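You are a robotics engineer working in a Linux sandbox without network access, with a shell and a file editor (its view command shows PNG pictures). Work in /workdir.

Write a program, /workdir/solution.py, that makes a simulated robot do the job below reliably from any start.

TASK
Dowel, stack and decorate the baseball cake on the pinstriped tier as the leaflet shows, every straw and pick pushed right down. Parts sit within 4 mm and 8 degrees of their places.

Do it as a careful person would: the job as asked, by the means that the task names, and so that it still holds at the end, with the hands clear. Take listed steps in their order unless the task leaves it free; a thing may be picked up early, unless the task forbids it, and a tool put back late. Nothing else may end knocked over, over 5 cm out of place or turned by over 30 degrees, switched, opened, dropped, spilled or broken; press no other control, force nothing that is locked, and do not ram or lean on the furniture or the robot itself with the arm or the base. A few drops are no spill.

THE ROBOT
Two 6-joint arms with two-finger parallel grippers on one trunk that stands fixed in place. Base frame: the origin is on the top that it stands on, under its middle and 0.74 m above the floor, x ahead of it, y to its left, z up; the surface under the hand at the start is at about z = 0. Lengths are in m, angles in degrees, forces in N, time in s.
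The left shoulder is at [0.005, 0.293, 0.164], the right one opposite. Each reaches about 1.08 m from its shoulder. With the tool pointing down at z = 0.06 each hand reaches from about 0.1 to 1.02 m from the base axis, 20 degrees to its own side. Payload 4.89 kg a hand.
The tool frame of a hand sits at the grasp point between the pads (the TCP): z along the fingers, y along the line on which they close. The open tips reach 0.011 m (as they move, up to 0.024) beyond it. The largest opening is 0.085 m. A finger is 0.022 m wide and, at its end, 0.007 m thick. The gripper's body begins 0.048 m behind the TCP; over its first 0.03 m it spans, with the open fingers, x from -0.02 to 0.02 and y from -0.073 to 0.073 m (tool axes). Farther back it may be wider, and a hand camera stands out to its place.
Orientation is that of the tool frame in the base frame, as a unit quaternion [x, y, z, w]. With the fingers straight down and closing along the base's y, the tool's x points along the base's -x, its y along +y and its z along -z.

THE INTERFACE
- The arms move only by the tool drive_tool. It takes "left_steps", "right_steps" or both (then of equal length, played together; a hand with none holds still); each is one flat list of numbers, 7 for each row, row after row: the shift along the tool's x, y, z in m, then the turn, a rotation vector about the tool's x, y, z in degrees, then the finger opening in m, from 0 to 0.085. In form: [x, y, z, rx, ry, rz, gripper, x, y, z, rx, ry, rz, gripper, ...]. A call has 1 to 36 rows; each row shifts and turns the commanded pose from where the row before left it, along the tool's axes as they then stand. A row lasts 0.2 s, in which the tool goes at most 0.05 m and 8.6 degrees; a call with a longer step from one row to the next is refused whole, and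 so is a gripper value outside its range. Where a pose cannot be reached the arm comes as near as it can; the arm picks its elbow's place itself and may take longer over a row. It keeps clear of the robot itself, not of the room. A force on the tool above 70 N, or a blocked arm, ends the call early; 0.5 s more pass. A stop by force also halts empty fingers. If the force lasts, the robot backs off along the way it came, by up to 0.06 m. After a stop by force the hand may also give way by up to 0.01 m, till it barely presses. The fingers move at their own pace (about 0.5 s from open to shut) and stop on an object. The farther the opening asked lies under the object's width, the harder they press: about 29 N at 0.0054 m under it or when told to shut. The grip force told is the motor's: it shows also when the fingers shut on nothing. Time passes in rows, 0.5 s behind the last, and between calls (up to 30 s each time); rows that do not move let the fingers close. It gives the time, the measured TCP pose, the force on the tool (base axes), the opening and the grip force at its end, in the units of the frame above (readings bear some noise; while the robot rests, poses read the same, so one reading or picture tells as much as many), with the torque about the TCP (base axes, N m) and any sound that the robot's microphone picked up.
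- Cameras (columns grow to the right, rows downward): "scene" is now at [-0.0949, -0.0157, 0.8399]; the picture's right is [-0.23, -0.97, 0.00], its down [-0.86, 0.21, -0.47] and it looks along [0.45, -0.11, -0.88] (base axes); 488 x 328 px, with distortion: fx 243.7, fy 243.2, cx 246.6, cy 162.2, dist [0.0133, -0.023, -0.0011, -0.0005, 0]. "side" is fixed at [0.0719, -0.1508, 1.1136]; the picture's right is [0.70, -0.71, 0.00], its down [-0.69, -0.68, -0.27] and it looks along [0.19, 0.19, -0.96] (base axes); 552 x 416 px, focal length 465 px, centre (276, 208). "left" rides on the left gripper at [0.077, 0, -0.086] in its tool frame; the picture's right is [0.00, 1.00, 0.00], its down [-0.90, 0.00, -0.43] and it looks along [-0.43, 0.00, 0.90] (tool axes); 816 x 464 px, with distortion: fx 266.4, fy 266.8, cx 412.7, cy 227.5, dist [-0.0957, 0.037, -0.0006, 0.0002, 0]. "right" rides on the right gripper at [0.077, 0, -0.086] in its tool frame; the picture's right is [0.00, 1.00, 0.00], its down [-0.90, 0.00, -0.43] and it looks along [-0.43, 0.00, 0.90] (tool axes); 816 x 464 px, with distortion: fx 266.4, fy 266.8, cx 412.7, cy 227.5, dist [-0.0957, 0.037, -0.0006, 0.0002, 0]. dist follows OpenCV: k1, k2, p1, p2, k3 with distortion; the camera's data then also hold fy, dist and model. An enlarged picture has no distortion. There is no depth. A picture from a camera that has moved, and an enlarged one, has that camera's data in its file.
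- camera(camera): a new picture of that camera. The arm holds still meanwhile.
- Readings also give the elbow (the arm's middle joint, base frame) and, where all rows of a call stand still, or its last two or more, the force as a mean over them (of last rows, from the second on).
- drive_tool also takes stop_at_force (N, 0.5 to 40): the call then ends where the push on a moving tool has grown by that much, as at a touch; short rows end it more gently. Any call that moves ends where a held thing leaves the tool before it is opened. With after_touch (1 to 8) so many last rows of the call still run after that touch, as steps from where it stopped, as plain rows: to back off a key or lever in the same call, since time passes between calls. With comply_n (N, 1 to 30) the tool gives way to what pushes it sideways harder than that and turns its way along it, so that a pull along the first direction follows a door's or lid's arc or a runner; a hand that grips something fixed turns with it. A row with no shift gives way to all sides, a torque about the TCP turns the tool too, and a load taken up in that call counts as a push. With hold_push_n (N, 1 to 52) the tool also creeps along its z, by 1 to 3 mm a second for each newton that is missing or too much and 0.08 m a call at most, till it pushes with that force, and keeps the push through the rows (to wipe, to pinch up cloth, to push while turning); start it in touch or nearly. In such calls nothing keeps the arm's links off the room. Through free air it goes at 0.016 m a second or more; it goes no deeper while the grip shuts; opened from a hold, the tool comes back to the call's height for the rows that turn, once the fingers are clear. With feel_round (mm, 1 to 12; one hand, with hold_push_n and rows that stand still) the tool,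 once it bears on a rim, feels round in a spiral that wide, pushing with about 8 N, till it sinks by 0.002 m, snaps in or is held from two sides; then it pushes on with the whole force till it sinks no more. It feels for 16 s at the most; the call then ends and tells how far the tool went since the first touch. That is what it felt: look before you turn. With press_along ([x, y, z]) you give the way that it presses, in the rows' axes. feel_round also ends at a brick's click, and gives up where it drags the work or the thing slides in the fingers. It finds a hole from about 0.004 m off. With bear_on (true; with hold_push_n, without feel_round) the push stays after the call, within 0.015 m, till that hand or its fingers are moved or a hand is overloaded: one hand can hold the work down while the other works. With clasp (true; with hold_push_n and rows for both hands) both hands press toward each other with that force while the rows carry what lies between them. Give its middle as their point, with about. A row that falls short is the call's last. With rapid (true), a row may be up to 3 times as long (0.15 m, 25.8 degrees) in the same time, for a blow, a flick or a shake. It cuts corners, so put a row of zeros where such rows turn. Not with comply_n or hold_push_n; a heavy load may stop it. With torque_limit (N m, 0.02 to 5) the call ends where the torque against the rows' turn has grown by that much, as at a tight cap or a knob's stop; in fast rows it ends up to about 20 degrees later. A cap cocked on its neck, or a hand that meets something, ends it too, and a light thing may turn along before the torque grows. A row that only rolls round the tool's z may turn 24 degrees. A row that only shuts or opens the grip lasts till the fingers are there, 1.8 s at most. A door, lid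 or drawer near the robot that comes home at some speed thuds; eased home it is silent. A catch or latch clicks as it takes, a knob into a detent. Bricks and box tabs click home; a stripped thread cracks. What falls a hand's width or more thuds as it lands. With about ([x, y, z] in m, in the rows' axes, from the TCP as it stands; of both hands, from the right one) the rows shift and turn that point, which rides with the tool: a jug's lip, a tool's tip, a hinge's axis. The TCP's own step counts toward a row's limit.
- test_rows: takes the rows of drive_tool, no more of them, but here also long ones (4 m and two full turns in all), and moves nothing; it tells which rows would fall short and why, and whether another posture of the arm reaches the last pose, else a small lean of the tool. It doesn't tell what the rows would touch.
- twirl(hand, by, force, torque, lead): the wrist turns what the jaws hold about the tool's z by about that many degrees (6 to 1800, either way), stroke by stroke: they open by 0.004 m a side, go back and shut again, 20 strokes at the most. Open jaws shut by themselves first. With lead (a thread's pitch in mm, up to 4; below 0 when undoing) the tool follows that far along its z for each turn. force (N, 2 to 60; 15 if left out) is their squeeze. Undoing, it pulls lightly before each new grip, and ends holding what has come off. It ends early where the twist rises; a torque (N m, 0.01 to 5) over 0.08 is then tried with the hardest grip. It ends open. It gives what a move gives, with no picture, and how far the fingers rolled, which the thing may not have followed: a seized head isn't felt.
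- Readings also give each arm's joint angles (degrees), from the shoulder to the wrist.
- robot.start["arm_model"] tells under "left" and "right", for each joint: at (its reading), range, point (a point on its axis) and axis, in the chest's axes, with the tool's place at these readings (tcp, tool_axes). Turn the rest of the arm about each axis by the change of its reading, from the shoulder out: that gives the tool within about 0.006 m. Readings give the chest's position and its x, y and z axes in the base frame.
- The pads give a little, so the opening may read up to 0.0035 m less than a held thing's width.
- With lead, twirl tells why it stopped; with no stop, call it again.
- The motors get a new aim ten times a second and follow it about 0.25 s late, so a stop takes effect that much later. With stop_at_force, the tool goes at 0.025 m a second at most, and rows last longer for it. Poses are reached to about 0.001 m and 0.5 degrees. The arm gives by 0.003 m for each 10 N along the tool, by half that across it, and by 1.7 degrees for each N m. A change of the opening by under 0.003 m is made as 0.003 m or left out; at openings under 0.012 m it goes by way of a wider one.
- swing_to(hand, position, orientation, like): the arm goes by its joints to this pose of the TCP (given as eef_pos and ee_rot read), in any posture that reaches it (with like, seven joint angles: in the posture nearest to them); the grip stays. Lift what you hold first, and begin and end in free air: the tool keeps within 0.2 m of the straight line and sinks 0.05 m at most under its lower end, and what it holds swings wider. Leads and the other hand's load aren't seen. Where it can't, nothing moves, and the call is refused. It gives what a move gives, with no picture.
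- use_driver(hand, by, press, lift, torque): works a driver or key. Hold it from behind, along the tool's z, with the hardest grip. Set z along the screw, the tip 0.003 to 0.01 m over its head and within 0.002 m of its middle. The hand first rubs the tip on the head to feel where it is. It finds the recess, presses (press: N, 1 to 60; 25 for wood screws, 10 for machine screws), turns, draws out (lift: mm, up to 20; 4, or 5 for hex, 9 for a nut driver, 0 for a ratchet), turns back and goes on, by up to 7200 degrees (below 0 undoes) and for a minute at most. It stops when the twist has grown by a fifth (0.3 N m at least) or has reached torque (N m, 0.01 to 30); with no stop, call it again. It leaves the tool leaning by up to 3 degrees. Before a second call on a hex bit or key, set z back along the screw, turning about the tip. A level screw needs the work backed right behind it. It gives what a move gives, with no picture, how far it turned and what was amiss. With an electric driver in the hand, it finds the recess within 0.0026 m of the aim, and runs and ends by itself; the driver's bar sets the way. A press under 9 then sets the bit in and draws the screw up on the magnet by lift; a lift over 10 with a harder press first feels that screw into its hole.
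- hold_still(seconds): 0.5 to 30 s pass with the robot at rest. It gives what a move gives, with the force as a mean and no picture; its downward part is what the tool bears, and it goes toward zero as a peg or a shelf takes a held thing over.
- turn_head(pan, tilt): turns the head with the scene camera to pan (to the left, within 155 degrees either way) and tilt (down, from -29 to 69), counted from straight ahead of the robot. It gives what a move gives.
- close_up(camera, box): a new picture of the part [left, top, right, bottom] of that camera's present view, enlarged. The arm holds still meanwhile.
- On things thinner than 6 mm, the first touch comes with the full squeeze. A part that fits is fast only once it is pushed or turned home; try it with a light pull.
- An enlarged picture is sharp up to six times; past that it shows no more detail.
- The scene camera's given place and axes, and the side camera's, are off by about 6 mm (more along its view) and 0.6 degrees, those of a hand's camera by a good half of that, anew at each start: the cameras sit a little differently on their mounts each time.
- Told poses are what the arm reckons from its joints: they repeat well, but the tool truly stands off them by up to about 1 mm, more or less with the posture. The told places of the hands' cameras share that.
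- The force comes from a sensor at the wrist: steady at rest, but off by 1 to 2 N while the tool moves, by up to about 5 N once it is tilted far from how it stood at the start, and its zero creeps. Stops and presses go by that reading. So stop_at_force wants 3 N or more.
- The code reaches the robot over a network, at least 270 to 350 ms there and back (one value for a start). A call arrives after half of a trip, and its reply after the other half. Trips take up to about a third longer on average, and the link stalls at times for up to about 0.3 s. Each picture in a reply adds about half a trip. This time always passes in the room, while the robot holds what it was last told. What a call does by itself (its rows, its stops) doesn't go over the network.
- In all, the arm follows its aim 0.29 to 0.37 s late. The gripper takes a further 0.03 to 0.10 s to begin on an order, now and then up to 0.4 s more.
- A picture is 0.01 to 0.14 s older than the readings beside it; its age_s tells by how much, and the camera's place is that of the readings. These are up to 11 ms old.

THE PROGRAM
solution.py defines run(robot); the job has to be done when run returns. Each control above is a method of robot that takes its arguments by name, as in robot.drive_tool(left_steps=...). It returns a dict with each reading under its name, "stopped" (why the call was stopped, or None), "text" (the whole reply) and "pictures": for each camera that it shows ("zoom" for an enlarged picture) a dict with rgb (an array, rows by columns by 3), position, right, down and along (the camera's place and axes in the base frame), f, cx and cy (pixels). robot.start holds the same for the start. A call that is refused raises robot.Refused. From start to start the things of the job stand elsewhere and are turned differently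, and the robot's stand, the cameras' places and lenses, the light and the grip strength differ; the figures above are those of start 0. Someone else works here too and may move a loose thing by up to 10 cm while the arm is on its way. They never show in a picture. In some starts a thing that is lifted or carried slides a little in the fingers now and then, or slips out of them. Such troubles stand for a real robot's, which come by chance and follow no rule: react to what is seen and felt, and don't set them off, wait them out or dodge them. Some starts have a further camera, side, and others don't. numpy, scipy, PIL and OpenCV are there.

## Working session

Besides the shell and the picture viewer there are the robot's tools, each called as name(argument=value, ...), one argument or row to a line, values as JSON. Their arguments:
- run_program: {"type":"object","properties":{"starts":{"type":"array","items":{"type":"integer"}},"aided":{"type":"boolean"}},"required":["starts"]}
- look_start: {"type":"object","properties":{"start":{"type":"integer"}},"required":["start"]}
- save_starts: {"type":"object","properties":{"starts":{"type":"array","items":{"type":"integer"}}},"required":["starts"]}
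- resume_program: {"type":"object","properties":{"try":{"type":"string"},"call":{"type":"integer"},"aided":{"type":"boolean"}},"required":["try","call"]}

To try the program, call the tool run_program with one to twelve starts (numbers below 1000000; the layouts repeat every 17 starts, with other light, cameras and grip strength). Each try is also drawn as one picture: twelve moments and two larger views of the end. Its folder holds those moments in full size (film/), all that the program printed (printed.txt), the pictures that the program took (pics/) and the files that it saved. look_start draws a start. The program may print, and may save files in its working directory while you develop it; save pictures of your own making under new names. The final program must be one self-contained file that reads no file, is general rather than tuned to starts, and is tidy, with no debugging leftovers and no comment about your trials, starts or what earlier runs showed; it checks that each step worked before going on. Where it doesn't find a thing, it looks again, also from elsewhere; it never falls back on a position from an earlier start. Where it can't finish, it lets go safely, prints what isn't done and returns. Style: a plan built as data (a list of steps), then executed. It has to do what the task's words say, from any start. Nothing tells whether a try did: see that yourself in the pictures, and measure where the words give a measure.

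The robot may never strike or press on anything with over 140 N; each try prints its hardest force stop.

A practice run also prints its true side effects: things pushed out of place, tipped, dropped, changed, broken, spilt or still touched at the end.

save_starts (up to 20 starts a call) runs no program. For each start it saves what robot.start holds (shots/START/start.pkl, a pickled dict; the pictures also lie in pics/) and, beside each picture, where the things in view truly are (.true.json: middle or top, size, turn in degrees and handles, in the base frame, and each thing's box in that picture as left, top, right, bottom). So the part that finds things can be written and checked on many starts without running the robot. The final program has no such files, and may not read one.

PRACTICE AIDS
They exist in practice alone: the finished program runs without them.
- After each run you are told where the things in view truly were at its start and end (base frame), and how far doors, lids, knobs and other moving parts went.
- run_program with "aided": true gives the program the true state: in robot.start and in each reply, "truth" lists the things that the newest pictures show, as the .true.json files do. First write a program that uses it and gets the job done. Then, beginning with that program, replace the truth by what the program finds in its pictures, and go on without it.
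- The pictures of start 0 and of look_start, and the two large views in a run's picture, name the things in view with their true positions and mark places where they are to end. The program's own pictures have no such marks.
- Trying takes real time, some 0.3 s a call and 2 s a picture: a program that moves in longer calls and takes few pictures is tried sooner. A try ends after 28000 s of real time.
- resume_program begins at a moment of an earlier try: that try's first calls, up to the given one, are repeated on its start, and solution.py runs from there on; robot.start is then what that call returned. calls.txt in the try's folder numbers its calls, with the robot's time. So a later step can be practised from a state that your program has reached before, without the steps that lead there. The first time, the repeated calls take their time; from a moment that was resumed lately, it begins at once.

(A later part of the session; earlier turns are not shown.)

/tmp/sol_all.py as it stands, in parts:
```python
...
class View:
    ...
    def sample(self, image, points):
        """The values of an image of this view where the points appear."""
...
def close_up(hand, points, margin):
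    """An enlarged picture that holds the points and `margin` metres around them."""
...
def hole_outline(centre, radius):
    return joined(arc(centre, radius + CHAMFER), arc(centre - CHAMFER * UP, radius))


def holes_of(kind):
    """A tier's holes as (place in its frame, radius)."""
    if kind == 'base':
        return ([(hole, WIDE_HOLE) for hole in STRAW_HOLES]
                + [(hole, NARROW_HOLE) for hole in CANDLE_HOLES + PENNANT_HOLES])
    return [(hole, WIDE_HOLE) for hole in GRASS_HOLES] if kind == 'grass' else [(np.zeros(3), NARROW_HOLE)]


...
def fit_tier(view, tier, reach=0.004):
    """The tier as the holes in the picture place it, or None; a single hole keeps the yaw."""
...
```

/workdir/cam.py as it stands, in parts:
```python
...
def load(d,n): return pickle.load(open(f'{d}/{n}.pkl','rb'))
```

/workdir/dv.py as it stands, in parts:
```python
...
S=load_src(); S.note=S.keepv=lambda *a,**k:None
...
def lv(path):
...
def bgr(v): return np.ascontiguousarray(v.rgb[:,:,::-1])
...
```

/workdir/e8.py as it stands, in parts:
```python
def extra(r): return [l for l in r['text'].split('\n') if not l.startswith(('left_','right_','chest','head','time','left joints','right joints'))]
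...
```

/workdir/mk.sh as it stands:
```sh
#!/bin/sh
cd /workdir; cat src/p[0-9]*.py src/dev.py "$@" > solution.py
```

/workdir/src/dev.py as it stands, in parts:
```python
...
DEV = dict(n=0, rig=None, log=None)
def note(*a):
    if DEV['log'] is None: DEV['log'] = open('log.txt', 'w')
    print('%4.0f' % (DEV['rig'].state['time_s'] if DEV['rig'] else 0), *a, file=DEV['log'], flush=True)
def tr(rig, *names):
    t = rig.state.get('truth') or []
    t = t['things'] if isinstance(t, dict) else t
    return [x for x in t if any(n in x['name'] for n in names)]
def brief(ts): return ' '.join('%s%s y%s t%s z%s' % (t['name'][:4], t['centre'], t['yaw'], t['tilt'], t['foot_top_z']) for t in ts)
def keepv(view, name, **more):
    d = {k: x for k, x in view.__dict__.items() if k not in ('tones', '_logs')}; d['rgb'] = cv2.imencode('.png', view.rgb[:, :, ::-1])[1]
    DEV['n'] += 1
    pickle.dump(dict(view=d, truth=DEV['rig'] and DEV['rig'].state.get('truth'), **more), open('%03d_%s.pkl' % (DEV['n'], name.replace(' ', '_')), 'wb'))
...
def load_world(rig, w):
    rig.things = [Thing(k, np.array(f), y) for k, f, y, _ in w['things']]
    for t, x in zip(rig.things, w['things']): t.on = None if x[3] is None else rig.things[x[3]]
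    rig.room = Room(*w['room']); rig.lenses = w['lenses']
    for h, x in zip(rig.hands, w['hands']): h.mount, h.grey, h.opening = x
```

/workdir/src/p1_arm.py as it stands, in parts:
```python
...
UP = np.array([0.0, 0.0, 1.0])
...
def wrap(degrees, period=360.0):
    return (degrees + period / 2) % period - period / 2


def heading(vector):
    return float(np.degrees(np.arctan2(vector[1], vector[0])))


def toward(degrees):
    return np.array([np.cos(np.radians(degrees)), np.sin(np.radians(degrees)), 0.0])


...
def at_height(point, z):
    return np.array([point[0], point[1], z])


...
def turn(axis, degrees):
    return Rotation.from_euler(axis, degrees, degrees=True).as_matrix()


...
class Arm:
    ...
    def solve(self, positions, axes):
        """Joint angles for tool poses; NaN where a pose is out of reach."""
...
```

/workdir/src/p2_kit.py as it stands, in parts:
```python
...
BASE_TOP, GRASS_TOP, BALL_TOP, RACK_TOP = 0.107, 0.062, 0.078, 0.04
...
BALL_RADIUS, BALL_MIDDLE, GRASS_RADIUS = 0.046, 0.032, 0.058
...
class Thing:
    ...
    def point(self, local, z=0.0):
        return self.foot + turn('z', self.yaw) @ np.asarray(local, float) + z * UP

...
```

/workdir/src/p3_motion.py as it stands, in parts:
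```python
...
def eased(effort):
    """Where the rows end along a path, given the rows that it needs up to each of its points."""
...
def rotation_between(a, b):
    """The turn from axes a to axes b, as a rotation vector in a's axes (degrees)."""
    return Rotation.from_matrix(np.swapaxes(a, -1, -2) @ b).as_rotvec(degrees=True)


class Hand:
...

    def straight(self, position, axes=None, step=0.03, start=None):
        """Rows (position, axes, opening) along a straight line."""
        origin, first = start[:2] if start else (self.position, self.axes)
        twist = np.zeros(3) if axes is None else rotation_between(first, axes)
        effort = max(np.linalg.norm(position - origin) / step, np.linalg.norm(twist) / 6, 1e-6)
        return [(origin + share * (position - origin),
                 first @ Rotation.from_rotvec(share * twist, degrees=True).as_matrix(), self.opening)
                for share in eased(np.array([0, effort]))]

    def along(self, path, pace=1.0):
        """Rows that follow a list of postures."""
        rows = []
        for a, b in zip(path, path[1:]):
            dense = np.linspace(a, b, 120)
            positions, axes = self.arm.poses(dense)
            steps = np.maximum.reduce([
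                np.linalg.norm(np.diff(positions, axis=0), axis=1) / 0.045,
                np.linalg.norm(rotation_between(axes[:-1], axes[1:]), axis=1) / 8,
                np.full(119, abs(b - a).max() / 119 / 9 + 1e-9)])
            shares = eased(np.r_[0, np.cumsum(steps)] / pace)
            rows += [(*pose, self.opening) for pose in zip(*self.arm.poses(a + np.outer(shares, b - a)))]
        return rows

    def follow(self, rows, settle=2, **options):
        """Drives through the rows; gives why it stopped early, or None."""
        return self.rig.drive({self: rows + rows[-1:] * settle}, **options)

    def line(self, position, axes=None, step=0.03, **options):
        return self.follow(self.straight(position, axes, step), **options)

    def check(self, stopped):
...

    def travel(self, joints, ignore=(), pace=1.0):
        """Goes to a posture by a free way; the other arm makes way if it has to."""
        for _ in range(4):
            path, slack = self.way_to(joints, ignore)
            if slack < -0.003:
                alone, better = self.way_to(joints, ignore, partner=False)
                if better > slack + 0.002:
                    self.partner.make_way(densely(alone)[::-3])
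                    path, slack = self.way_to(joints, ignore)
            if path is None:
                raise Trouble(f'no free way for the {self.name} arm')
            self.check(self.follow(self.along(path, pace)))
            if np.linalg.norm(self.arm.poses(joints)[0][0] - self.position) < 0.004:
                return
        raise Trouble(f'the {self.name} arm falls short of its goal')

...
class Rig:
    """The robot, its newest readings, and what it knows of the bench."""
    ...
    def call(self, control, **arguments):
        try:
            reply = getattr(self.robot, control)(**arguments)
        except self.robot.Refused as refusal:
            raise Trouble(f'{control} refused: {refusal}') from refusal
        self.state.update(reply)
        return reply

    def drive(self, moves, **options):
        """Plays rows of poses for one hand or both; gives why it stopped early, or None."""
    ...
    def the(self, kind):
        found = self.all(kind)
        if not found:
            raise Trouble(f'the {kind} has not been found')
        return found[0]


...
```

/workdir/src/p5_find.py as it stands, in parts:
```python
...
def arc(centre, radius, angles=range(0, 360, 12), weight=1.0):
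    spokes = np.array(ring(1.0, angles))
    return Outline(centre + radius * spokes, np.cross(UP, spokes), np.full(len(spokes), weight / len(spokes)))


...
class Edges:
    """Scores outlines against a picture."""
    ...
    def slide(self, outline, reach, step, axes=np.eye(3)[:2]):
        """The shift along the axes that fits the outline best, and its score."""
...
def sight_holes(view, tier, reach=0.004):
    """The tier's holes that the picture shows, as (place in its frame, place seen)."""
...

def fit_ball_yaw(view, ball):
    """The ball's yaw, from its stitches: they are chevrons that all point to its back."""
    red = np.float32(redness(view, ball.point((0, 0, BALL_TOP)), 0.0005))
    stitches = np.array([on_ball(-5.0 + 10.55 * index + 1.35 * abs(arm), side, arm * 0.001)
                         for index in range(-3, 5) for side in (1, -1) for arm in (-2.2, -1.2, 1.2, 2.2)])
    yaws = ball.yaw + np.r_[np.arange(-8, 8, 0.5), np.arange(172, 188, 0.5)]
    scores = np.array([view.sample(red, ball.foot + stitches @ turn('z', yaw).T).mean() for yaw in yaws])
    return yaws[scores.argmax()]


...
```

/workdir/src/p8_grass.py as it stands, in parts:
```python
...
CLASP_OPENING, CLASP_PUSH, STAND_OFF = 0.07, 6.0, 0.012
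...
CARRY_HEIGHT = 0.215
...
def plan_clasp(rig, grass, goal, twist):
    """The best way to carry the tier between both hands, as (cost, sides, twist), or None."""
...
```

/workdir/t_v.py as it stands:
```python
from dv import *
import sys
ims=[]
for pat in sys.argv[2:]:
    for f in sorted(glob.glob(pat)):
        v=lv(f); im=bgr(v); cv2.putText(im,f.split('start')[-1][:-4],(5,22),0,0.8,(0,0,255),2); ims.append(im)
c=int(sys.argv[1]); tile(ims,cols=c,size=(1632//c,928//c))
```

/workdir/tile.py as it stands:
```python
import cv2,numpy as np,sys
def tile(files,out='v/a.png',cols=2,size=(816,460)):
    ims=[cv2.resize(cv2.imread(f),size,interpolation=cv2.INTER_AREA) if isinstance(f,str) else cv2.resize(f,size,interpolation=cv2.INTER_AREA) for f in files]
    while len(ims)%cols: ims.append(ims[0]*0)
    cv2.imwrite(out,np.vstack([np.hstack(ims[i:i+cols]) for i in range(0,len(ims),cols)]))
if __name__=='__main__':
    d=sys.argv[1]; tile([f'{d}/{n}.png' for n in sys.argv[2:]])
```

```bash
cd /workdir && cat >> src/p8_grass.py <<'E'


def best_clasp(rig):
    grass, base = rig.the('grass'), rig.the('base')
    twist = wrap(base.yaw - grass.yaw, 120)
    for twist in (twist, twist - 120 * np.sign(twist)):
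        plan = plan_clasp(rig, grass, base.top, twist)
        if plan:
            return plan[1:]
    return None


class Clasp:
    """Both hands, with the grass tier between their open fingers."""

    def __init__(self, rig, sides):
        self.rig, self.sides, self.grass = rig, dict(zip(rig.hands, sides)), rig.the('grass')
        self.eye = min(rig.hands, key=lambda hand: abs(self.sides[hand].lean - 34))

    def move(self, poses, step, **options):
        """Takes each hand straight to its pose; gives why they stopped early, or None."""
        count = max(np.linalg.norm(position - hand.position) for hand, (position, _) in poses.items()) / step
        shares = eased(np.array([0, count + 1e-6]))
        return self.rig.drive({hand: hand.between(*pose, np.r_[shares, 1, 1]) for hand, pose in poses.items()},
                              **options)

    def poses(self, rise, stand_off):
        return {hand: side.pose(self.grass.foot + rise * UP, 0, stand_off) for hand, side in self.sides.items()}

    def carry(self, shift, twist=0.0, step=0.01, rest=2, squeeze=True, **options):
        """Shifts and turns the tier; gives why that stopped early, or None."""
        rig, grass = self.rig, self.grass
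        shares = eased(np.array([0, max(np.linalg.norm(shift) / step, abs(twist) / 2.5, 1e-6)]))
        parts, stopped = np.r_[np.diff(shares, prepend=0), np.zeros(rest)], None
        if squeeze:
            options.update(clasp=True, hold_push_n=CLASP_PUSH)
        for first in range(0, len(parts), 36):
            steps = {}
            for hand in rig.hands:
                axes, rows = hand.axes, []
                for part in parts[first:first + 36]:
                    rows += [*(axes.T @ shift * part), *(axes.T @ UP * twist * part), CLASP_OPENING]
                    axes = turn('z', twist * part) @ axes
                steps[f'{hand.name}_steps'] = np.round(rows, 6).tolist()
            middle = rig.right.axes.T @ (grass.foot + 0.04 * UP - rig.right.position)
            before, axes = self.middle, self.eye.axes
            stopped = rig.call('drive_tool', **steps, about=middle.tolist(), **options)['stopped']
            turned = heading((self.eye.axes @ axes.T)[:, 0])
            grass.foot = self.middle + turn('z', turned) @ (grass.foot - before)
            grass.yaw += turned
            if stopped:
                break
        return stopped

    middle = property(lambda self: (self.rig.left.position + self.rig.right.position) / 2)
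    force = property(lambda self: self.rig.left.force + self.rig.right.force)
E
python3 - <<'E'
f='/workdir/src/p3_motion.py'; s=open(f).read()
old=s[s.index("    def straight(self"):s.index("    def along(self")]
new='''    def between(self, position, axes, shares):
        """Rows (position, axes, opening) at these shares of the straight way to a pose."""
        origin, first = self.position, self.axes
        twist = rotation_between(first, axes)
        return [(origin + share * (position - origin),
                 first @ Rotation.from_rotvec(share * twist, degrees=True).as_matrix(), self.opening)
                for share in shares]

'''
s=s.replace(old,new)
s=s.replace("""        return self.follow(self.straight(position, axes, step), **options)
""","""        axes = self.axes if axes is None else axes
        effort = max(np.linalg.norm(position - self.position) / step,
                     np.linalg.norm(rotation_between(self.axes, axes)) / 6, 1e-6)
        return self.follow(self.between(position, axes, eased(np.array([0, effort]))), **options)
""")
s=s.replace("""    def travel(self, joints, ignore=(), pace=1.0):
        \"\"\"Goes to a posture by a free way; the other arm makes way if it has to.\"\"\"""","""    def travel(self, joints, ignore=(), pace=1.0, shoo=True):
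        \"\"\"Goes to a posture by a free way; with `shoo` the other arm makes way if it has to.\"\"\"""")
s=s.replace("            if slack < -0.003:\n","            if shoo and slack < -0.003:\n")
open(f,'w').write(s)
E
cat > e18.py <<'E'
def run(robot):
    w = pickle.loads(WORLD)
    robot.start['pictures'] = w['lenses']
    rig = DEV['rig'] = Rig(robot); load_world(rig, w)
    grass, base = rig.the('grass'), rig.the('base')
    sides, twist = best_clasp(rig); note(sides, twist)
    c = Clasp(rig, sides)
    def st(tag, pic=True):
        if pic:
            for h in rig.hands: keepv(close_up(h, grass.top, 0.07), 'cl_%s_%s' % (tag, h.name), foot=grass.foot, yaw=grass.yaw)
        note(tag, str(rig.state['stopped'])[:60], 'L', rig.left.force, 'R', rig.right.force, 'gap %.1f' % (1000 * np.linalg.norm(rig.left.position - rig.right.position)), 'est', grass.foot, round(grass.yaw, 1), brief(tr(rig, 'grass')) if pic else '')
    for i, (h, pose) in enumerate(c.poses(0.08, STAND_OFF).items()):
        h.opening = CLASP_OPENING; h.travel(h.arm.solve(*pose)[0], shoo=not i)
    st('above')
    c.move(c.poses(0, STAND_OFF), 0.005, stop_at_force=5); st('beside')
    c.move(c.poses(0, 0.003), 0.003); st('near', 0)
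    for _ in range(2): c.carry(np.zeros(3), rest=12); st('clasp', _)
    c.carry(0.015 * UP, step=0.002); st('lift')
    c.carry((CARRY_HEIGHT + 0.005 - grass.foot[2]) * UP); st('high')
    c.carry(at_height(base.foot - grass.foot, 0), twist); st('over')
    c.carry(np.array([0.005, 0, 0]), step=0.002); st('off', 0)
    try: c.carry(-0.03 * UP, step=0.001, stop_at_force=3); st('down+clasp')
    except Trouble as e:
        note(e)
        c.carry(-0.03 * UP, step=0.001, stop_at_force=3, squeeze=False); st('down')
    c.carry(0.004 * UP, step=0.002); st('up')
    c.carry(np.array([-0.005, 0, 0]), step=0.002); st('back', 0)
    for k in range(6):
        s = c.carry(-0.02 * UP, step=0.002, stop_at_force=3, squeeze=False); st('down%d' % k, k in (0, 3, 5) or s)
        if s: break
E
cat > mkw.sh <<'E'
#!/bin/sh
# mkw.sh WORLDFILE exp.py
cd /workdir; python3 -c "
import pickle,sys,numpy as np
w=pickle.load(open('$1','rb'))
for p in w['lenses'].values(): p['rgb']=np.array(p['rgb'].shape)
print('WORLD =',repr(pickle.dumps(w)))" > /tmp/w.py; shift; ./mk.sh /tmp/w.py "$@"
E
chmod +x mkw.sh; python3 - <<'E'
f='/workdir/src/dev.py'; s=open(f).read()
s=s.replace("rig.lenses = w['lenses']\n","rig.lenses = {k: dict(p, rgb=np.zeros(p['rgb'], np.uint8) if p['rgb'].ndim == 1 else p['rgb']) for k, p in w['lenses'].items()}\n")
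open(f,'w').write(s)
E
./mkw.sh runs/026_start0/w.world e18.py && python3 -c "import solution"
```

```text
(no output)
```

resume_program(
  try="026_start0",
  call=102,
  aided=true,
)

```text
start 0: the program ran to its end; ended at 324 s after 32 calls; force stops 0; side effects: tier grass is still touched; picture: runs/027_start0/film.png
truly, at the start (base frame, m): pinstriped tier middle [0.359, -0.081, 0.054], turned -88.0 degrees; grass tier middle [0.398, 0.171, 0.031], turned -90.0 degrees; baseball tier middle [0.427, -0.385, 0.039], turned -58.0 degrees; long dowel straw middle [0.157, 0.104, 0.067], turned 93.0 degrees; long dowel straw middle [0.197, 0.199, 0.067], turned 93.0 degrees; long dowel straw middle [0.2, 0.153, 0.067], turned 93.0 degrees; long dowel straw middle [0.203, 0.107, 0.067], turned 93.0 degrees; short dowel straw middle [0.148, 0.242, 0.049], turned 93.0 degrees; short dowel straw middle [0.151, 0.196, 0.049], turned 93.0 degrees; short dowel straw middle [0.154, 0.15, 0.049], turned 93.0 degrees; centre rod middle [0.194, 0.245, 0.099], turned 93.0 degrees; bat candle middle [0.159, -0.284, 0.063], turned 118.0 degrees; bat candle middle [0.181, -0.325, 0.063], turned 118.0 degrees; bat candle middle [0.202, -0.365, 0.063], turned 118.0 degrees; bat candle middle [0.224, -0.406, 0.063], turned 118.0 degrees; bat candle middle [0.221, -0.303, 0.063], turned 118.0 degrees
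truly, at the end (base frame, m): pinstriped tier middle [0.359, -0.081, 0.054], turned -88.0 degrees; grass tier middle [0.359, -0.08, 0.23], turned -88.0 degrees; baseball tier middle [0.427, -0.385, 0.039], turned -58.0 degrees; long dowel straw middle [0.39, -0.11, 0.059], turned 103.0 degrees; long dowel straw middle [0.327, -0.052, 0.059], turned 79.0 degrees; long dowel straw middle [0.329, -0.112, 0.059], turned 81.0 degrees; long dowel straw middle [0.389, -0.049, 0.059], turned 99.0 degrees; short dowel straw middle [0.148, 0.242, 0.049], turned 94.0 degrees; short dowel straw middle [0.151, 0.196, 0.049], turned 94.0 degrees; short dowel straw middle [0.154, 0.15, 0.049], turned 94.0 degrees; centre rod middle [0.359, -0.081, 0.106], turned 64.0 degrees; bat candle middle [0.159, -0.284, 0.063], turned 118.0 degrees; bat candle middle [0.181, -0.325, 0.063], turned 118.0 degrees; bat candle middle [0.202, -0.365, 0.063], turned 118.0 degrees; bat candle middle [0.224, -0.406, 0.063], turned 118.0 degrees; bat candle middle [0.221, -0.303, 0.063], turned 118.0 degrees
```

```bash
cd /workdir && cut -c1-230 runs/027_start0/log.txt; python3 t_v.py 4 'runs/027_start0/*cl_above*' 'runs/027_start0/*cl_beside*' 'runs/027_start0/*cl_lift*' 'runs/027_start0/*cl_over*'
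```

```text
 261 (Side(azimuth=180, lean=38), Side(azimuth=360, lean=22)) 2.017415089485837
 272 above None L [0.6 0.7 0.2] R [-0.2 -1.6  0.6] gap 144.8 est [0.3973 0.1704 0.    ] 59.8 gras[0.398, 0.171, 0.031] y-90.0 t0 z[0.0, 0.062]
 278 beside None L [0.3 1.  0.5] R [ 0.6 -1.9  0.5] gap 142.8 est [0.3973 0.1704 0.    ] 59.8 gras[0.398, 0.171, 0.031] y-90.0 t0 z[0.0, 0.062]
 282 near None L [0.1 1.4 0.6] R [ 0.5 -2.3  0.9] gap 126.1 est [0.3973 0.1704 0.    ] 59.8 
 286 clasp None L [-5.1  1.4  0.3] R [ 5.6 -1.5  0. ] gap 120.0 est [ 0.3977  0.17   -0.0001] 59.8 
 290 clasp None L [-6.   1.4  0.4] R [ 5.6 -2.3  0. ] gap 119.6 est [ 0.398   0.1701 -0.0001] 59.6 gras[0.397, 0.17, 0.031] y-91.0 t0 z[0.0, 0.062]
 294 lift None L [-6.1  1.  -2.2] R [ 6.1 -2.5 -1.8] gap 119.5 est [0.3976 0.1703 0.0139] 59.7 gras[0.397, 0.17, 0.045] y-90.0 t0 z[0.014, 0.076]
 300 high None L [-5.7  1.  -1.9] R [ 6.3 -2.1 -1.2] gap 118.9 est [0.397  0.1699 0.2206] 59.7 gras[0.396, 0.17, 0.251] y-91.0 t0 z[0.219, 0.282]
 308 over None L [-5.6  1.3 -1.8] R [ 6.  -0.6 -1.9] gap 118.9 est [ 0.3593 -0.0799  0.2197] 61.5 gras[0.358, -0.08, 0.249] y-89.0 t1 z[0.216, 0.281]
 311 off None L [-6.4  0.6 -1.5] R [ 7.  -1.5 -1.2] gap 118.9 est [ 0.3645 -0.0798  0.2198] 61.4 
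 314 down+clasp None L [-2.4  1.3 -1.8] R [ 2.9 -2.1 -1.3] gap 119.3 est [ 0.3642 -0.0798  0.2155] 61.4 gras[0.363, -0.08, 0.244] y-89.0 t1 z[0.211, 0.277]
 316 up None L [-6.7  1.4 -1.6] R [ 7.3 -1.9 -1.5] gap 119.2 est [ 0.3642 -0.0796  0.2199] 61.4 gras[0.363, -0.08, 0.248] y-89.0 t1 z[0.215, 0.281]
 320 back None L [-5.5  0.5 -1.7] R [ 7.1 -2.8 -1.5] gap 119.0 est [ 0.3594 -0.0797  0.2195] 61.4 
 323 down0 None L [-4.1  0.9 -2.1] R [ 5.  -2.3 -0.3] gap 119.1 est [ 0.3592 -0.0796  0.2027] 61.3 gras[0.359, -0.08, 0.23] y-88.0 t1 z[0.197, 0.263]
```

View /workdir/v/a.png

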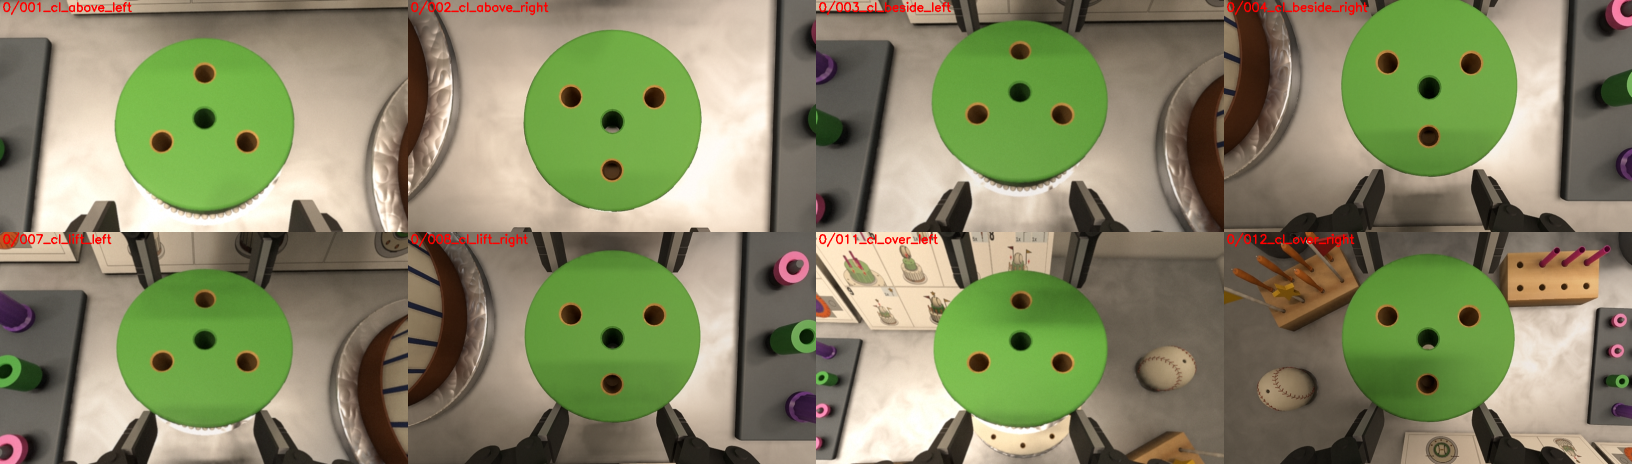

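```bash
cd /workdir && python3 - <<'E'
f='/workdir/src/p5_find.py'; s=open(f).read()
s=s.replace('''def fit_ball_yaw(view, ball):''','''def fit_lie(view, grass):
    """How the grass tier's top lies against its noted place: shift (m) and turn (degrees), or None."""
    top = grass.top
    edges, rows, values = Edges(view, top, 0.0003), [], []

    def add(point, direction, offset, on_rim):
        ray = point - view.origin
        sense = direction - UP * (ray @ direction) / ray[2]
        rows.append([*sense, *np.cross(point - top, sense), on_rim])
        values.append(offset @ direction)

    holes = sight_holes(view, grass, 0.005)
    for (local, seen), direction in itertools.product(holes, np.eye(3)[:2]):
        add(seen, direction, seen - grass.point(local, GRASS_TOP), 0)
    for angle in range(0, 360, 20):
        sector = arc(top, GRASS_RADIUS, angle + np.arange(-6, 7, 2))
        shift, score = edges.slide(sector, 0.006, 0.0004, toward(angle)[None])
        if score > 0.5:
            add(top + GRASS_RADIUS * toward(angle) + shift, toward(angle), shift, 1)
    if len(holes) < 3 or len(rows) < 15:
        return None
    fit = least_squares(lambda guess: rows @ guess - values, np.zeros(7), loss='cauchy', f_scale=0.0002)
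    note('lie', len(rows), (fit.x[:3] * 1000).round(1), np.degrees(fit.x[3:6]).round(2), round(fit.x[6] * 1000, 1), np.median(abs(fit.fun)).round(5))  # dev
    return np.r_[fit.x[:3], np.degrees(fit.x[3:6])]


def fit_ball_yaw(view, ball):''')
open(f,'w').write(s)
E
cat > t_lie.py <<'E'
from dv import *
import sys
S.note=print
for h in ('left','right'):
  for f in sorted(glob.glob(sys.argv[1]+'/*cl_*%s.pkl'%h)):
    v=lv(f); t=[x for x in v.extra['truth'] if 'grass' in x['name']] if isinstance(v.extra['truth'],list) else [x for x in v.extra['truth']['things'] if 'grass' in x['name']]
    print(f.split('/')[-1][7:-4].ljust(17),((np.array(t[0]['centre'])-v.extra['foot']-[0,0,0.031])*1000).round(1),t[0]['foot_top_z'],end=' '); S.fit_lie(v,S.Thing('grass',v.extra['foot'],v.extra['yaw']))
E
python3 t_lie.py runs/027_start0
```

```text
above_left        [0.7 0.6 0. ] [0.0, 0.062] lie 24 [-1.4 -0.1  0.7] [ 0.07 -1.07  0.06] -1.3 6e-05
beside_left       [0.7 0.6 0. ] [0.0, 0.062] lie 24 [-2.3 -0.2  0.6] [ 0.01 -1.22 -0.07] -1.8 7e-05
clasp_left        [-1.  -0.1  0.1] [0.0, 0.062] lie 24 [-0.4 -0.6 -0.8] [ 0.03  3.37 -0.19] -1.2 7e-05
lift_left         [-0.6 -0.3  0.1] [0.014, 0.076] lie 24 [ 0.1 -0.9 -1. ] [0.24 4.03 0.11] -1.0 6e-05
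high_left         [-1.   0.1 -0.6] [0.219, 0.282] lie 22 [ 0.3 -0.8 -2. ] [ 0.16  4.77 -0.16] -0.8 0.0001
over_left         [-1.3 -0.1 -1.7] [0.216, 0.281] lie 21 [-1.2 -0.7 -2.5] [ 0.5   2.   -0.07] -1.6 0.00019
down+clasp_left   [-1.2 -0.2 -2.5] [0.211, 0.277] lie 21 [-0.4 -0.6 -4. ] [0.48 2.52 0.21] -0.9 7e-05
up_left           [-0.2 -0.4 -2.9] [0.215, 0.281] lie 20 [-1.2 -1.2 -3.9] [0.87 0.96 0.17] -1.7 0.00012
down0_left        [-0.2 -0.4 -3.7] [0.197, 0.263] lie 21 [-1.  -1.  -3.7] [1.29 0.84 0.83] -1.8 0.00015
above_right       [0.7 0.6 0. ] [0.0, 0.062] lie 24 [1.9 0.9 0.3] [-0.07 -1.13 -0.31] -1.1 8e-05
beside_right      [0.7 0.6 0. ] [0.0, 0.062] lie 21 [2.2 0.9 0.2] [ 0.01 -0.91 -0.23] -1.6 0.00012
clasp_right       [-1.  -0.1  0.1] [0.0, 0.062] lie 24 [ 0.8  0.4 -0.2] [ 0.07 -0.56 -0.23] -2.2 0.00053
lift_right        [-0.6 -0.3  0.1] [0.014, 0.076] lie 24 [-0.9  1.  -3.4] [-0.14 -2.91 -1.41] -0.9 0.00053
high_right        [-1.   0.1 -0.6] [0.219, 0.282] lie 24 [-0.8 -0.  -5.5] [-0.94 -0.88  0.73] -1.0 0.00051
over_right        [-1.3 -0.1 -1.7] [0.216, 0.281] lie 24 [ 1.1  0.4 -2.1] [ 0.64 -1.23 -0.38] -2.4 0.00069
down+clasp_right  [-1.2 -0.2 -2.5] [0.211, 0.277] lie 22 [ 1.   0.6 -3.5] [ 0.73 -0.52 -0.13] -1.7 0.00039
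up_right          [-1.2 -0.4 -2.9] [0.215, 0.281] lie 22 [-5.   0.1 -0.4] [  0.57 -13.88  -0.32] -3.1 6e-05
down0_right       [-0.2 -0.4 -3.7] [0.197, 0.263] lie 21 [ 0.9  0.3 -4.4] [ 0.67 -0.29  0.36] -1.7 0.00055
```

```bash
cd /workdir && cat > t_lie.py <<'E'
from dv import *
import sys
def rows_of(v,g,fine=True):
    rows,vals=[],[]; E=S.Edges(v,g.top,0.0003)
    for local,seen in S.sight_holes(v,g,0.005):
        if fine: seen=seen+E.slide(S.hole_outline(seen,S.WIDE_HOLE),0.00016,0.00008)[0]
        ray=seen-v.origin
        for d in np.eye(3)[:2]:
            sense=d-S.UP*(ray@d)/ray[2]; rows.append([*sense,*np.cross(seen-g.top,sense)]); vals.append((seen-g.point(local,S.GRASS_TOP))@d)
    return np.array(rows),np.array(vals)
for f in sorted(glob.glob(sys.argv[1]+'/*cl_*left.pkl')):
    n=int(f.split('/')[-1][:3]); vs=[lv(f),lv(glob.glob(sys.argv[1]+'/%03d_*'%(n+1))[0])]; v=vs[0]
    T=v.extra['truth']; T=T if isinstance(T,list) else T['things']; t=[x for x in T if 'grass' in x['name']]
    g=S.Thing('grass',v.extra['foot'],v.extra['yaw']); R=[rows_of(x,g) for x in vs]; out=[]
    for A,b in R:
        x=np.linalg.lstsq(A,b,rcond=None)[0]; out.append(str(np.r_[x[:3]*1000,np.degrees(x[3:])].round(1)))
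    A=np.block([[R[0][0],np.zeros((len(R[0][0]),2))],[R[1][0],R[1][0][:,:2]]]); x=np.linalg.lstsq(A,np.r_[R[0][1],R[1][1]],rcond=None)[0]
    print(f.split('/')[-1][7:-9].ljust(10),((np.array(t[0]['centre'])-v.extra['foot']-[0,0,0.031])*1000).round(1),round((np.diff(t[0]['foot_top_z'])[0]-0.062)/0.128*57,1),*out,np.r_[x[2]*1000,np.degrees(x[3:5])].round(1))
E
python3 t_lie.py runs/027_start0; python3 -c "
from dv import *
print(S.holes_of('grass'))"
```

```text
above      [0.7 0.6 0. ] 0.0 [-0.1 -0.1  0.5 -0.1  0.  -0. ] [ 1.8  0.9 -0.4  0.4  2.  -0.3] [ 0.3 -0.3 -0.1]
beside     [0.7 0.6 0. ] 0.0 [-0.4 -0.2  0.1  0.2 -0.  -0. ] [  2.2   0.9   2.6  -0.1 -10.5  -0.3] [ 0.1 -0.2 -0. ]
clasp      [-1.  -0.1  0.1] 0.0 [-1.2 -0.6 -0.6 -0.7  3.  -0.3] [ 1.   0.4 -8.2  0.9 31.7 -0.3] [-1.8 -0.1  2.3]
lift       [-0.6 -0.3  0.1] 0.0 [-1.1 -0.9 -0.8  1.   2.9  0.3] [ 1.2  0.3 -9.1  0.4 36.  -0.2] [-2.  -0.1  2.2]
high       [-1.   0.1 -0.6] 0.4 [-1.1 -0.7 -1.7 -0.6  3.5 -0.3] [ 1.1  0.6 -9.9  1.3 36.1 -0.5] [-3.   0.   2.7]
over       [-1.3 -0.1 -1.7] 1.3 [-1.3 -0.7 -2.8 -0.   2.4 -0.1] [  1.2   0.4 -11.   -0.1  36.9  -0.4] [-4.   0.   1.7]
down+clasp [-1.2 -0.2 -2.5] 1.8 [-1.4 -0.6 -3.5  0.1  1.4  0.1] [  1.1   0.6 -10.3   0.2  29.5  -0.2] [-4.7  0.3  0.8]
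up         [-0.2 -0.4 -2.9] 1.8 [-1.3 -1.2 -4.4  0.3  1.9  0.1] [  1.1  -0.  -12.2   0.2  36.8  -0.2] [-5.5  0.3  1.2]
down0      [-0.2 -0.4 -3.7] 1.8 [-1.  -1.  -4.1  2.2  1.5  1. ] [  1.1   0.2 -11.   -0.7  30.4   0.4] [-5.4  0.1  0.7]
[(array([-0.031,  0.   ,  0.   ]), 0.0063), (array([0.016, 0.027, 0.   ]), 0.0063), (array([ 0.016, -0.027,  0.   ]), 0.0063)]
```

```bash
cd /workdir && cat > e18.py <<'E'
CLASP_PUSH = 11.0
def run(robot):
    w = pickle.loads(WORLD)
    robot.start['pictures'] = w['lenses']
    rig = DEV['rig'] = Rig(robot); load_world(rig, w)
    grass, base = rig.the('grass'), rig.the('base')
    sides, twist = best_clasp(rig); note(sides, twist)
    c = Clasp(rig, sides)
    def st(tag, pic=True):
        s = rig.state['stopped']
        if pic:
            for h in rig.hands: keepv(close_up(h, grass.top, 0.07), 'cl_%s_%s' % (tag, h.name), foot=grass.foot, yaw=grass.yaw)
        note(tag, s or '', rig.left.force, rig.right.force, c.force, 'gap %.1f' % (1000 * np.linalg.norm(rig.left.position - rig.right.position)), 'est', grass.foot, round(grass.yaw, 1), brief(tr(rig, 'grass')) if pic else '')
    for i, (h, pose) in enumerate(c.poses(0.08, STAND_OFF).items()):
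        h.opening = CLASP_OPENING; h.travel(h.arm.solve(*pose)[0], shoo=not i)
    c.move(c.poses(0, STAND_OFF), 0.005, stop_at_force=5); st('beside')
    c.move(c.poses(0, 0.002), 0.003)
    c.carry(np.zeros(3), rest=16); st('clasp')
    c.carry((CARRY_HEIGHT + 0.005 - grass.foot[2]) * UP, step=0.012); st('high')
    c.carry(at_height(base.foot - grass.foot, 0), twist, step=0.012); st('over')
    c.carry(np.array([0.0, 0.005, -0.012]), step=0.003); st('off')
    f0 = c.force
    for k in range(10):
        c.carry(-0.0015 * UP, step=0.0015, rest=0); st('probe', 0)
        if (c.force - f0)[2] > 2.5: break
    st('touch')
    c.carry(0.003 * UP, step=0.002); c.carry(np.array([0, -0.005, 0]), step=0.002); st('back')
    for k in range(40):
        c.carry(-(0.01 if 3 < k and grass.foot[2] > 0.122 else 0.002) * UP, step=0.003, rest=0); st('down%d' % k, k % 4 == 3)
        if (c.force - f0)[2] > 5: break
    st('end')
    c.move({h: (h.position + STAND_OFF * toward(s.azimuth + twist), h.axes) for h, s in c.sides.items()}, 0.004); st('open')
E
./mkw.sh runs/026_start0/w.world e18.py
```

```text
(no output)
```

resume_program(
  try="026_start0",
  call=102,
  aided=true,
)

```text
start 0: the program ran to its end; ended at 355 s after 59 calls; force stops 0; side effects: none; picture: runs/028_start0/film.png
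truly, at the start (base frame, m): pinstriped tier middle [0.359, -0.081, 0.054], turned -88.0 degrees; grass tier middle [0.398, 0.171, 0.031], turned -90.0 degrees; baseball tier middle [0.427, -0.385, 0.039], turned -58.0 degrees; long dowel straw middle [0.157, 0.104, 0.067], turned 93.0 degrees; long dowel straw middle [0.197, 0.199, 0.067], turned 93.0 degrees; long dowel straw middle [0.2, 0.153, 0.067], turned 93.0 degrees; long dowel straw middle [0.203, 0.107, 0.067], turned 93.0 degrees; short dowel straw middle [0.148, 0.242, 0.049], turned 93.0 degrees; short dowel straw middle [0.151, 0.196, 0.049], turned 93.0 degrees; short dowel straw middle [0.154, 0.15, 0.049], turned 93.0 degrees; centre rod middle [0.194, 0.245, 0.099], turned 93.0 degrees; bat candle middle [0.159, -0.284, 0.063], turned 118.0 degrees; bat candle middle [0.181, -0.325, 0.063], turned 118.0 degrees; bat candle middle [0.202, -0.365, 0.063], turned 118.0 degrees; bat candle middle [0.224, -0.406, 0.063], turned 118.0 degrees; bat candle middle [0.221, -0.303, 0.063], turned 118.0 degrees
truly, at the end (base frame, m): pinstriped tier middle [0.359, -0.081, 0.054], turned -88.0 degrees; grass tier middle [0.36, -0.08, 0.138], turned -89.0 degrees; baseball tier middle [0.427, -0.385, 0.039], turned -58.0 degrees; long dowel straw middle [0.39, -0.11, 0.059], turned 103.0 degrees; long dowel straw middle [0.327, -0.052, 0.059], turned 79.0 degrees; long dowel straw middle [0.329, -0.112, 0.059], turned 80.0 degrees; long dowel straw middle [0.389, -0.049, 0.059], turned 99.0 degrees; short dowel straw middle [0.148, 0.242, 0.049], turned 94.0 degrees; short dowel straw middle [0.151, 0.196, 0.049], turned 94.0 degrees; short dowel straw middle [0.154, 0.15, 0.049], turned 94.0 degrees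; centre rod middle [0.359, -0.081, 0.106], turned 68.0 degrees; bat candle middle [0.159, -0.284, 0.063], turned 118.0 degrees; bat candle middle [0.181, -0.325, 0.063], turned 118.0 degrees; bat candle middle [0.202, -0.365, 0.063], turned 118.0 degrees; bat candle middle [0.224, -0.406, 0.063], turned 118.0 degrees; bat candle middle [0.221, -0.303, 0.063], turned 118.0 degrees
```

```bash
cd /workdir && cut -c1-200 runs/028_start0/log.txt
```

```text
 261 (Side(azimuth=180, lean=38), Side(azimuth=360, lean=22)) 2.017415089485837
 277 beside  [0.5 1.  0.6] [-0.2 -2.   1.5] [ 0.3 -1.   2.1] gap 143.0 est [0.3973 0.1704 0.    ] 59.8 gras[0.398, 0.171, 0.031] y-90.0 t0 z[0.0, 0.062]
 286 clasp  [-10.5   0.5   0.8] [10.2 -2.2  1.2] [-0.3 -1.7  2. ] gap 117.6 est [0.3973 0.1705 0.0007] 59.7 gras[0.398, 0.17, 0.031] y-91.0 t0 z[0.0, 0.062]
 292 high  [-10.7   0.9  -2.6] [11.2 -2.6 -0.9] [ 0.5 -1.7 -3.5] gap 116.8 est [0.3982 0.17   0.2188] 59.6 gras[0.398, 0.17, 0.249] y-91.0 t0 z[0.218, 0.28]
 299 over  [-9.7  1.2  0.6] [10.4 -1.8 -0.9] [ 0.7 -0.6 -0.3] gap 116.7 est [ 0.3599 -0.0802  0.2184] 61.4 gras[0.359, -0.08, 0.247] y-89.0 t2 z[0.213, 0.28]
 302 off  [-10.4   0.7   0.6] [10.5 -1.7 -1.2] [ 0.1 -1.  -0.6] gap 116.7 est [ 0.3599 -0.0751  0.2069] 61.5 gras[0.359, -0.075, 0.235] y-89.0 t2 z[0.202, 0.269]
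 305 probe  [-10.5   0.5   0.1] [10.3 -1.7 -1. ] [-0.2 -1.2 -0.9] gap 116.6 est [ 0.3597 -0.0753  0.2058] 61.4 
 306 probe  [-11.    0.5   0.5] [11.1 -2.2 -0.8] [ 0.1 -1.7 -0.3] gap 116.5 est [ 0.3601 -0.0751  0.2042] 61.5 
 308 probe  [-10.5   0.2   0.3] [10.5 -1.1 -0.9] [ 0.  -0.9 -0.6] gap 116.4 est [ 0.3602 -0.0747  0.203 ] 61.4 
 309 probe  [-10.1   0.5   0.2] [10.5 -1.4  0.4] [ 0.4 -0.9  0.6] gap 116.6 est [ 0.3599 -0.0748  0.2018] 61.4 
 311 probe  [-10.1   0.7   1.1] [10.1 -1.4  2.5] [ 0.  -0.7  3.6] gap 116.8 est [ 0.3604 -0.0755  0.2015] 61.5 
 311 touch  [-10.1   0.7   1.1] [10.1 -1.4  2.5] [ 0.  -0.7  3.6] gap 116.8 est [ 0.3604 -0.0755  0.2015] 61.5 gras[0.36, -0.076, 0.23] y-89.0 t2 z[0.196, 0.263]
 316 back  [-10.5   0.8   0. ] [10.8 -1.2 -0.6] [ 0.3 -0.4 -0.6] gap 116.4 est [ 0.3597 -0.08    0.2025] 61.5 gras[0.359, -0.08, 0.231] y-89.0 t2 z[0.198, 0.264]
 318 down0  [-10.1   0.1   0.5] [11.1 -1.3 -0.7] [ 1.  -1.2 -0.2] gap 116.7 est [ 0.3598 -0.08    0.2008] 61.5 
 320 down1  [-9.8  1.   0.3] [11.1 -1.3 -0.9] [ 1.3 -0.3 -0.6] gap 116.6 est [ 0.3601 -0.0799  0.1986] 61.5 
 321 down2  [-11.2   0.9   0.2] [12.8 -1.1 -0.4] [ 1.6 -0.2 -0.2] gap 116.5 est [ 0.3602 -0.0803  0.197 ] 61.5 
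 323 down3  [-10.2   0.7   0. ] [11.6 -1.1 -0.9] [ 1.4 -0.4 -0.9] gap 116.6 est [ 0.3601 -0.0801  0.1951] 61.5 gras[0.36, -0.08, 0.223] y-89.0 t2 z[0.19, 0.257]
 326 down4  [-10.5   0.3   0.6] [10.5 -1.9 -1.2] [ 0.  -1.6 -0.6] gap 116.2 est [ 0.3601 -0.0802  0.185 ] 61.5 
 328 down5  [-10.3   0.8   0.7] [10.7 -2.  -1. ] [ 0.4 -1.2 -0.3] gap 116.0 est [ 0.36   -0.0799  0.1753] 61.5 
 330 down6  [-11.8   0.8   0.5] [12.  -1.9 -0.4] [ 0.2 -1.1  0.1] gap 116.7 est [ 0.36   -0.0802  0.1652] 61.5 
 332 down7  [-11.3   0.9   0.7] [12.1 -1.4 -0.8] [ 0.8 -0.5 -0.1] gap 116.6 est [ 0.3605 -0.0797  0.1552] 61.5 gras[0.36, -0.08, 0.183] y-89.0 t1 z[0.151, 0.216]
 335 down8  [-9.8  0.4  0.6] [10.3 -1.1 -0.6] [ 0.5 -0.7  0. ] gap 116.5 est [ 0.3601 -0.0802  0.1449] 61.5 
 337 down9  [-9.6  0.7  1. ] [10.5 -1.6 -1.3] [ 0.9 -0.9 -0.3] gap 116.4 est [ 0.3603 -0.0794  0.1355] 61.7 
 339 down10  [-11.5   0.6   0.2] [11.9 -1.8 -0.8] [ 0.4 -1.2 -0.6] gap 116.3 est [ 0.3603 -0.0796  0.1255] 61.7 
 341 down11  [-10.2   1.    0.3] [11.1 -1.8 -0.3] [ 0.9 -0.8  0. ] gap 116.6 est [ 0.3603 -0.0796  0.1155] 61.6 gras[0.36, -0.08, 0.143] y-88.0 t1 z[0.111, 0.176]
 344 down12  [-10.7   0.8   0.2] [11.  -1.2 -0.5] [ 0.3 -0.4 -0.3] gap 116.4 est [ 0.3598 -0.0797  0.1136] 61.6 
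 345 down13  [-11.9   1.    0.5] [12.2 -1.8 -0.6] [ 0.3 -0.8 -0.1] gap 116.5 est [ 0.3604 -0.0797  0.1115] 61.6 
 347 down14  [-12.    2.    0.4] [ 9.6 -2.4  1.6] [-2.4 -0.4  2. ] gap 116.2 est [ 0.3601 -0.0798  0.1097] 61.5 
 349 down15 stopped in row 3 (right hand): the held thing left the tool; the commanded pose is now the measured one [-2.2  1.5  1.4] [ 2.7 -1.6  1.3] [ 0.5 -0.1  2.7] gap 118.1 est [ 0.3604 -0.0796  0
 351 down16  [-7.7  1.3  2.7] [ 9.  -0.8  3.1] [1.3 0.5 5.8] gap 117.9 est [ 0.3602 -0.0798  0.1079] 61.3 
 351 end  [-7.7  1.3  2.7] [ 9.  -0.8  3.1] [1.3 0.5 5.8] gap 117.9 est [ 0.3602 -0.0798  0.1079] 61.3 gras[0.36, -0.08, 0.137] y-89.0 t0 z[0.106, 0.168]
 354 open stopped in row 5 (left hand): the held thing left the tool; the commanded pose is now the measured one [0.7 0.9 0. ] [ 0.2 -2.4  0.3] [ 0.9 -1.5  0.3] gap 131.9 est [ 0.3602 -0.0798  0.1079]
```

```bash
cd /workdir && ls runs/028_start0/film runs/028_start0/pics | head -30 | tr '\n' ' '; python3 - <<'E'
from dv import *
fs=sorted(glob.glob('runs/028_start0/film/*.png'))
tile(fs[-3:]+[bgr(lv(f)) for f in sorted(glob.glob('runs/028_start0/*cl_over*')+glob.glob('runs/028_start0/*cl_open_l*'))],cols=3,size=(540,380))
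E
```

```text
runs/028_start0/film: 00_261s.png 01_277s.png 02_277s.png 03_292s.png 04_292s.png 05_308s.png 06_308s.png 07_326s.png 08_326s.png 09_344s.png 10_344s.png 11_355s.png  runs/028_start0/pics: 132_zoom.json 132_zoom.png 137_zoom.json 137_zoom.png 138_zoom.json 138_zoom.png 141_zoom.json 141_zoom.png 142_zoom.json 142_zoom.png 144_zoom.json 144_zoom.png 146_zoom.json 146_zoom.png 148_zoom.json 
```

View /workdir/v/a.png

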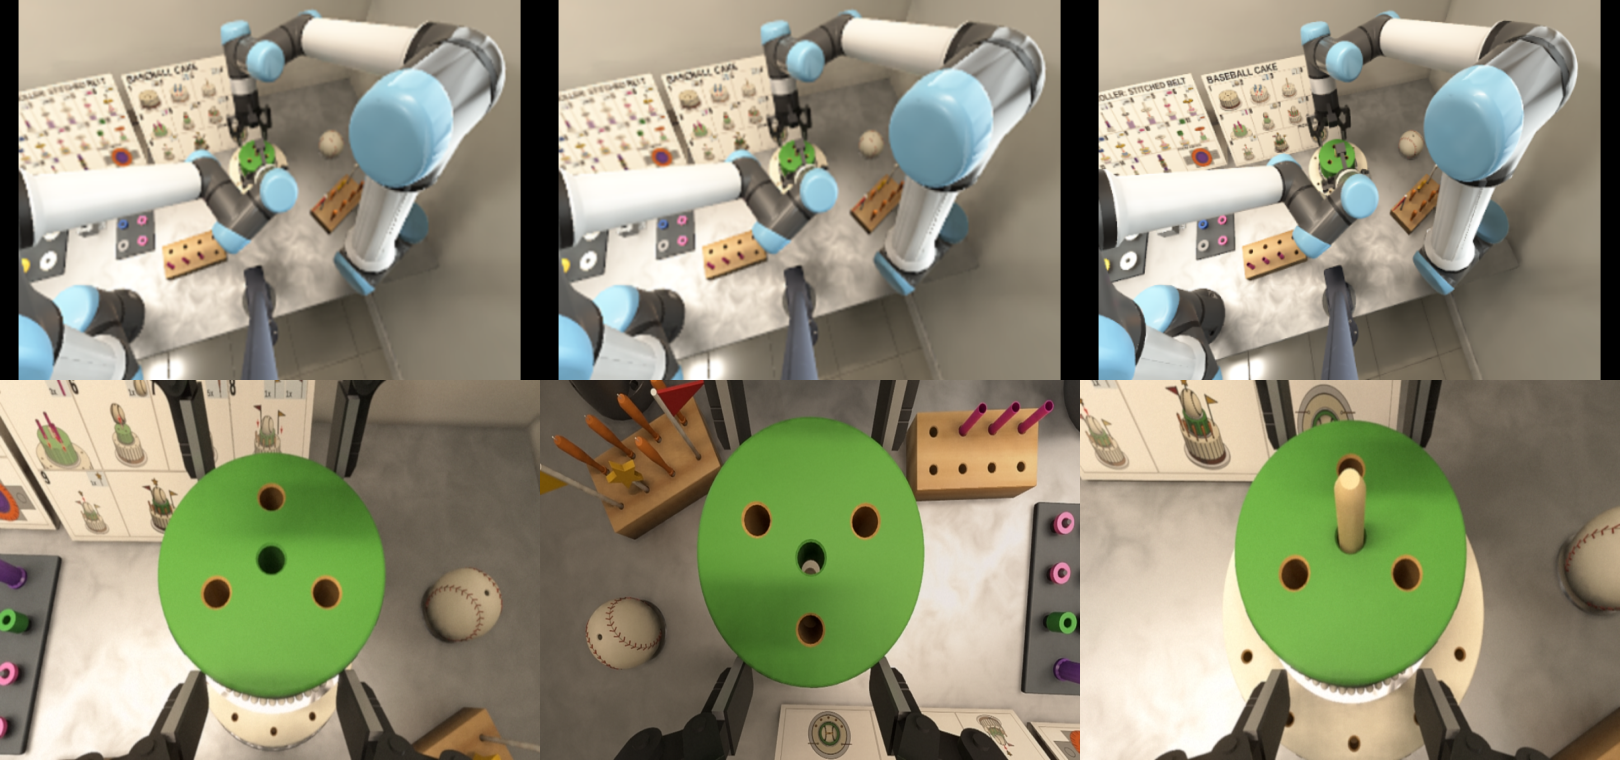

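```bash
cd /workdir && cat > t_rim.py <<'E'
from dv import *
import sys
ims=[]
for pat in sys.argv[1:]:
  for f in sorted(glob.glob(pat)):
    v=lv(f); g=S.Thing('grass',v.extra['foot'],v.extra['yaw']); 
    T=v.extra['truth']; T=T if isinstance(T,list) else T['things']; t=[x for x in T if 'grass' in x['name']]
    g.foot[2]=t[0]['centre'][2]-0.031
    g=S.fit_tier(v,g) or g; E=S.Edges(v,g.top,0.0003)
    print(f[5:8],f.split('/')[-1][7:-4].ljust(13),' '.join('%4.1f'%(E.slide(S.arc(g.top,0.058,a+np.arange(-3,4,1.5)),0.006,0.0004,S.toward(a)[None])[0]@S.toward(a)*1000) for a in range(0,360,12)))
    xs=np.arange(0.075,-0.075,-0.0004); grid=g.top+np.stack([*np.meshgrid(xs,xs,indexing='ij'),np.zeros((len(xs),)*2)],-1)
    im=v.sample(v.rgb,grid)[:,:,::-1].copy(); cv2.circle(im,(187,187),145,(0,0,255),1); ims.append(im)
tile(ims,cols=4,size=(375,375))
E
python3 t_rim.py 'runs/027_start0/*cl_beside_r*' 'runs/027_start0/*cl_clasp_r*' 'runs/028_start0/*cl_clasp_r*' 'runs/028_start0/*cl_open_r*'
```

```text
027 beside_right  -0.8 -0.8 -1.1 -1.0 -1.2 -1.3 -1.4 -1.5 -1.6 -1.7 -1.8 -1.8 -1.8 -1.7 -6.0 -6.4 -5.5 -2.0 -1.8 -1.9 -1.9 -1.8 -1.7 -1.6 -1.5 -1.3 -1.1 -1.2 -0.8 -1.0
027 clasp_right   -3.1 -2.9 -2.7 -2.1 -2.0 -1.5 -1.2 -1.1 -1.2 -1.5 -2.1 -2.7 -3.0 -3.7 -4.1 -4.4 -4.4 -4.1 -3.8 -3.5 -3.0 -2.5 -2.2 -2.0 -2.0 -2.2 -2.4 -2.5 -2.8 -3.2
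028 clasp_right   -2.5 -2.3 -2.1 -1.4 -1.2 -0.8 -0.7 -0.9 -1.4 -2.1 -3.2 -4.2 -5.0 -6.0 -6.4 -6.4 -6.4 -6.4 -5.6 -5.0 -4.1 -3.2 -2.4 -1.9 -1.6 -1.7 -1.8 -2.0 -2.2 -2.6
028 open_right    -0.8 -0.7 -1.0 -1.0 -1.3 -1.3 -1.4 -1.5 -1.5 -1.7 -1.7 -1.7 -1.7 -1.8 -1.7 -1.8 -1.8 -1.7 -1.6 -1.7 -1.8 -1.7 -1.5 -1.5 -1.4 -1.3 -1.1 -1.1 -0.9 -1.0
```

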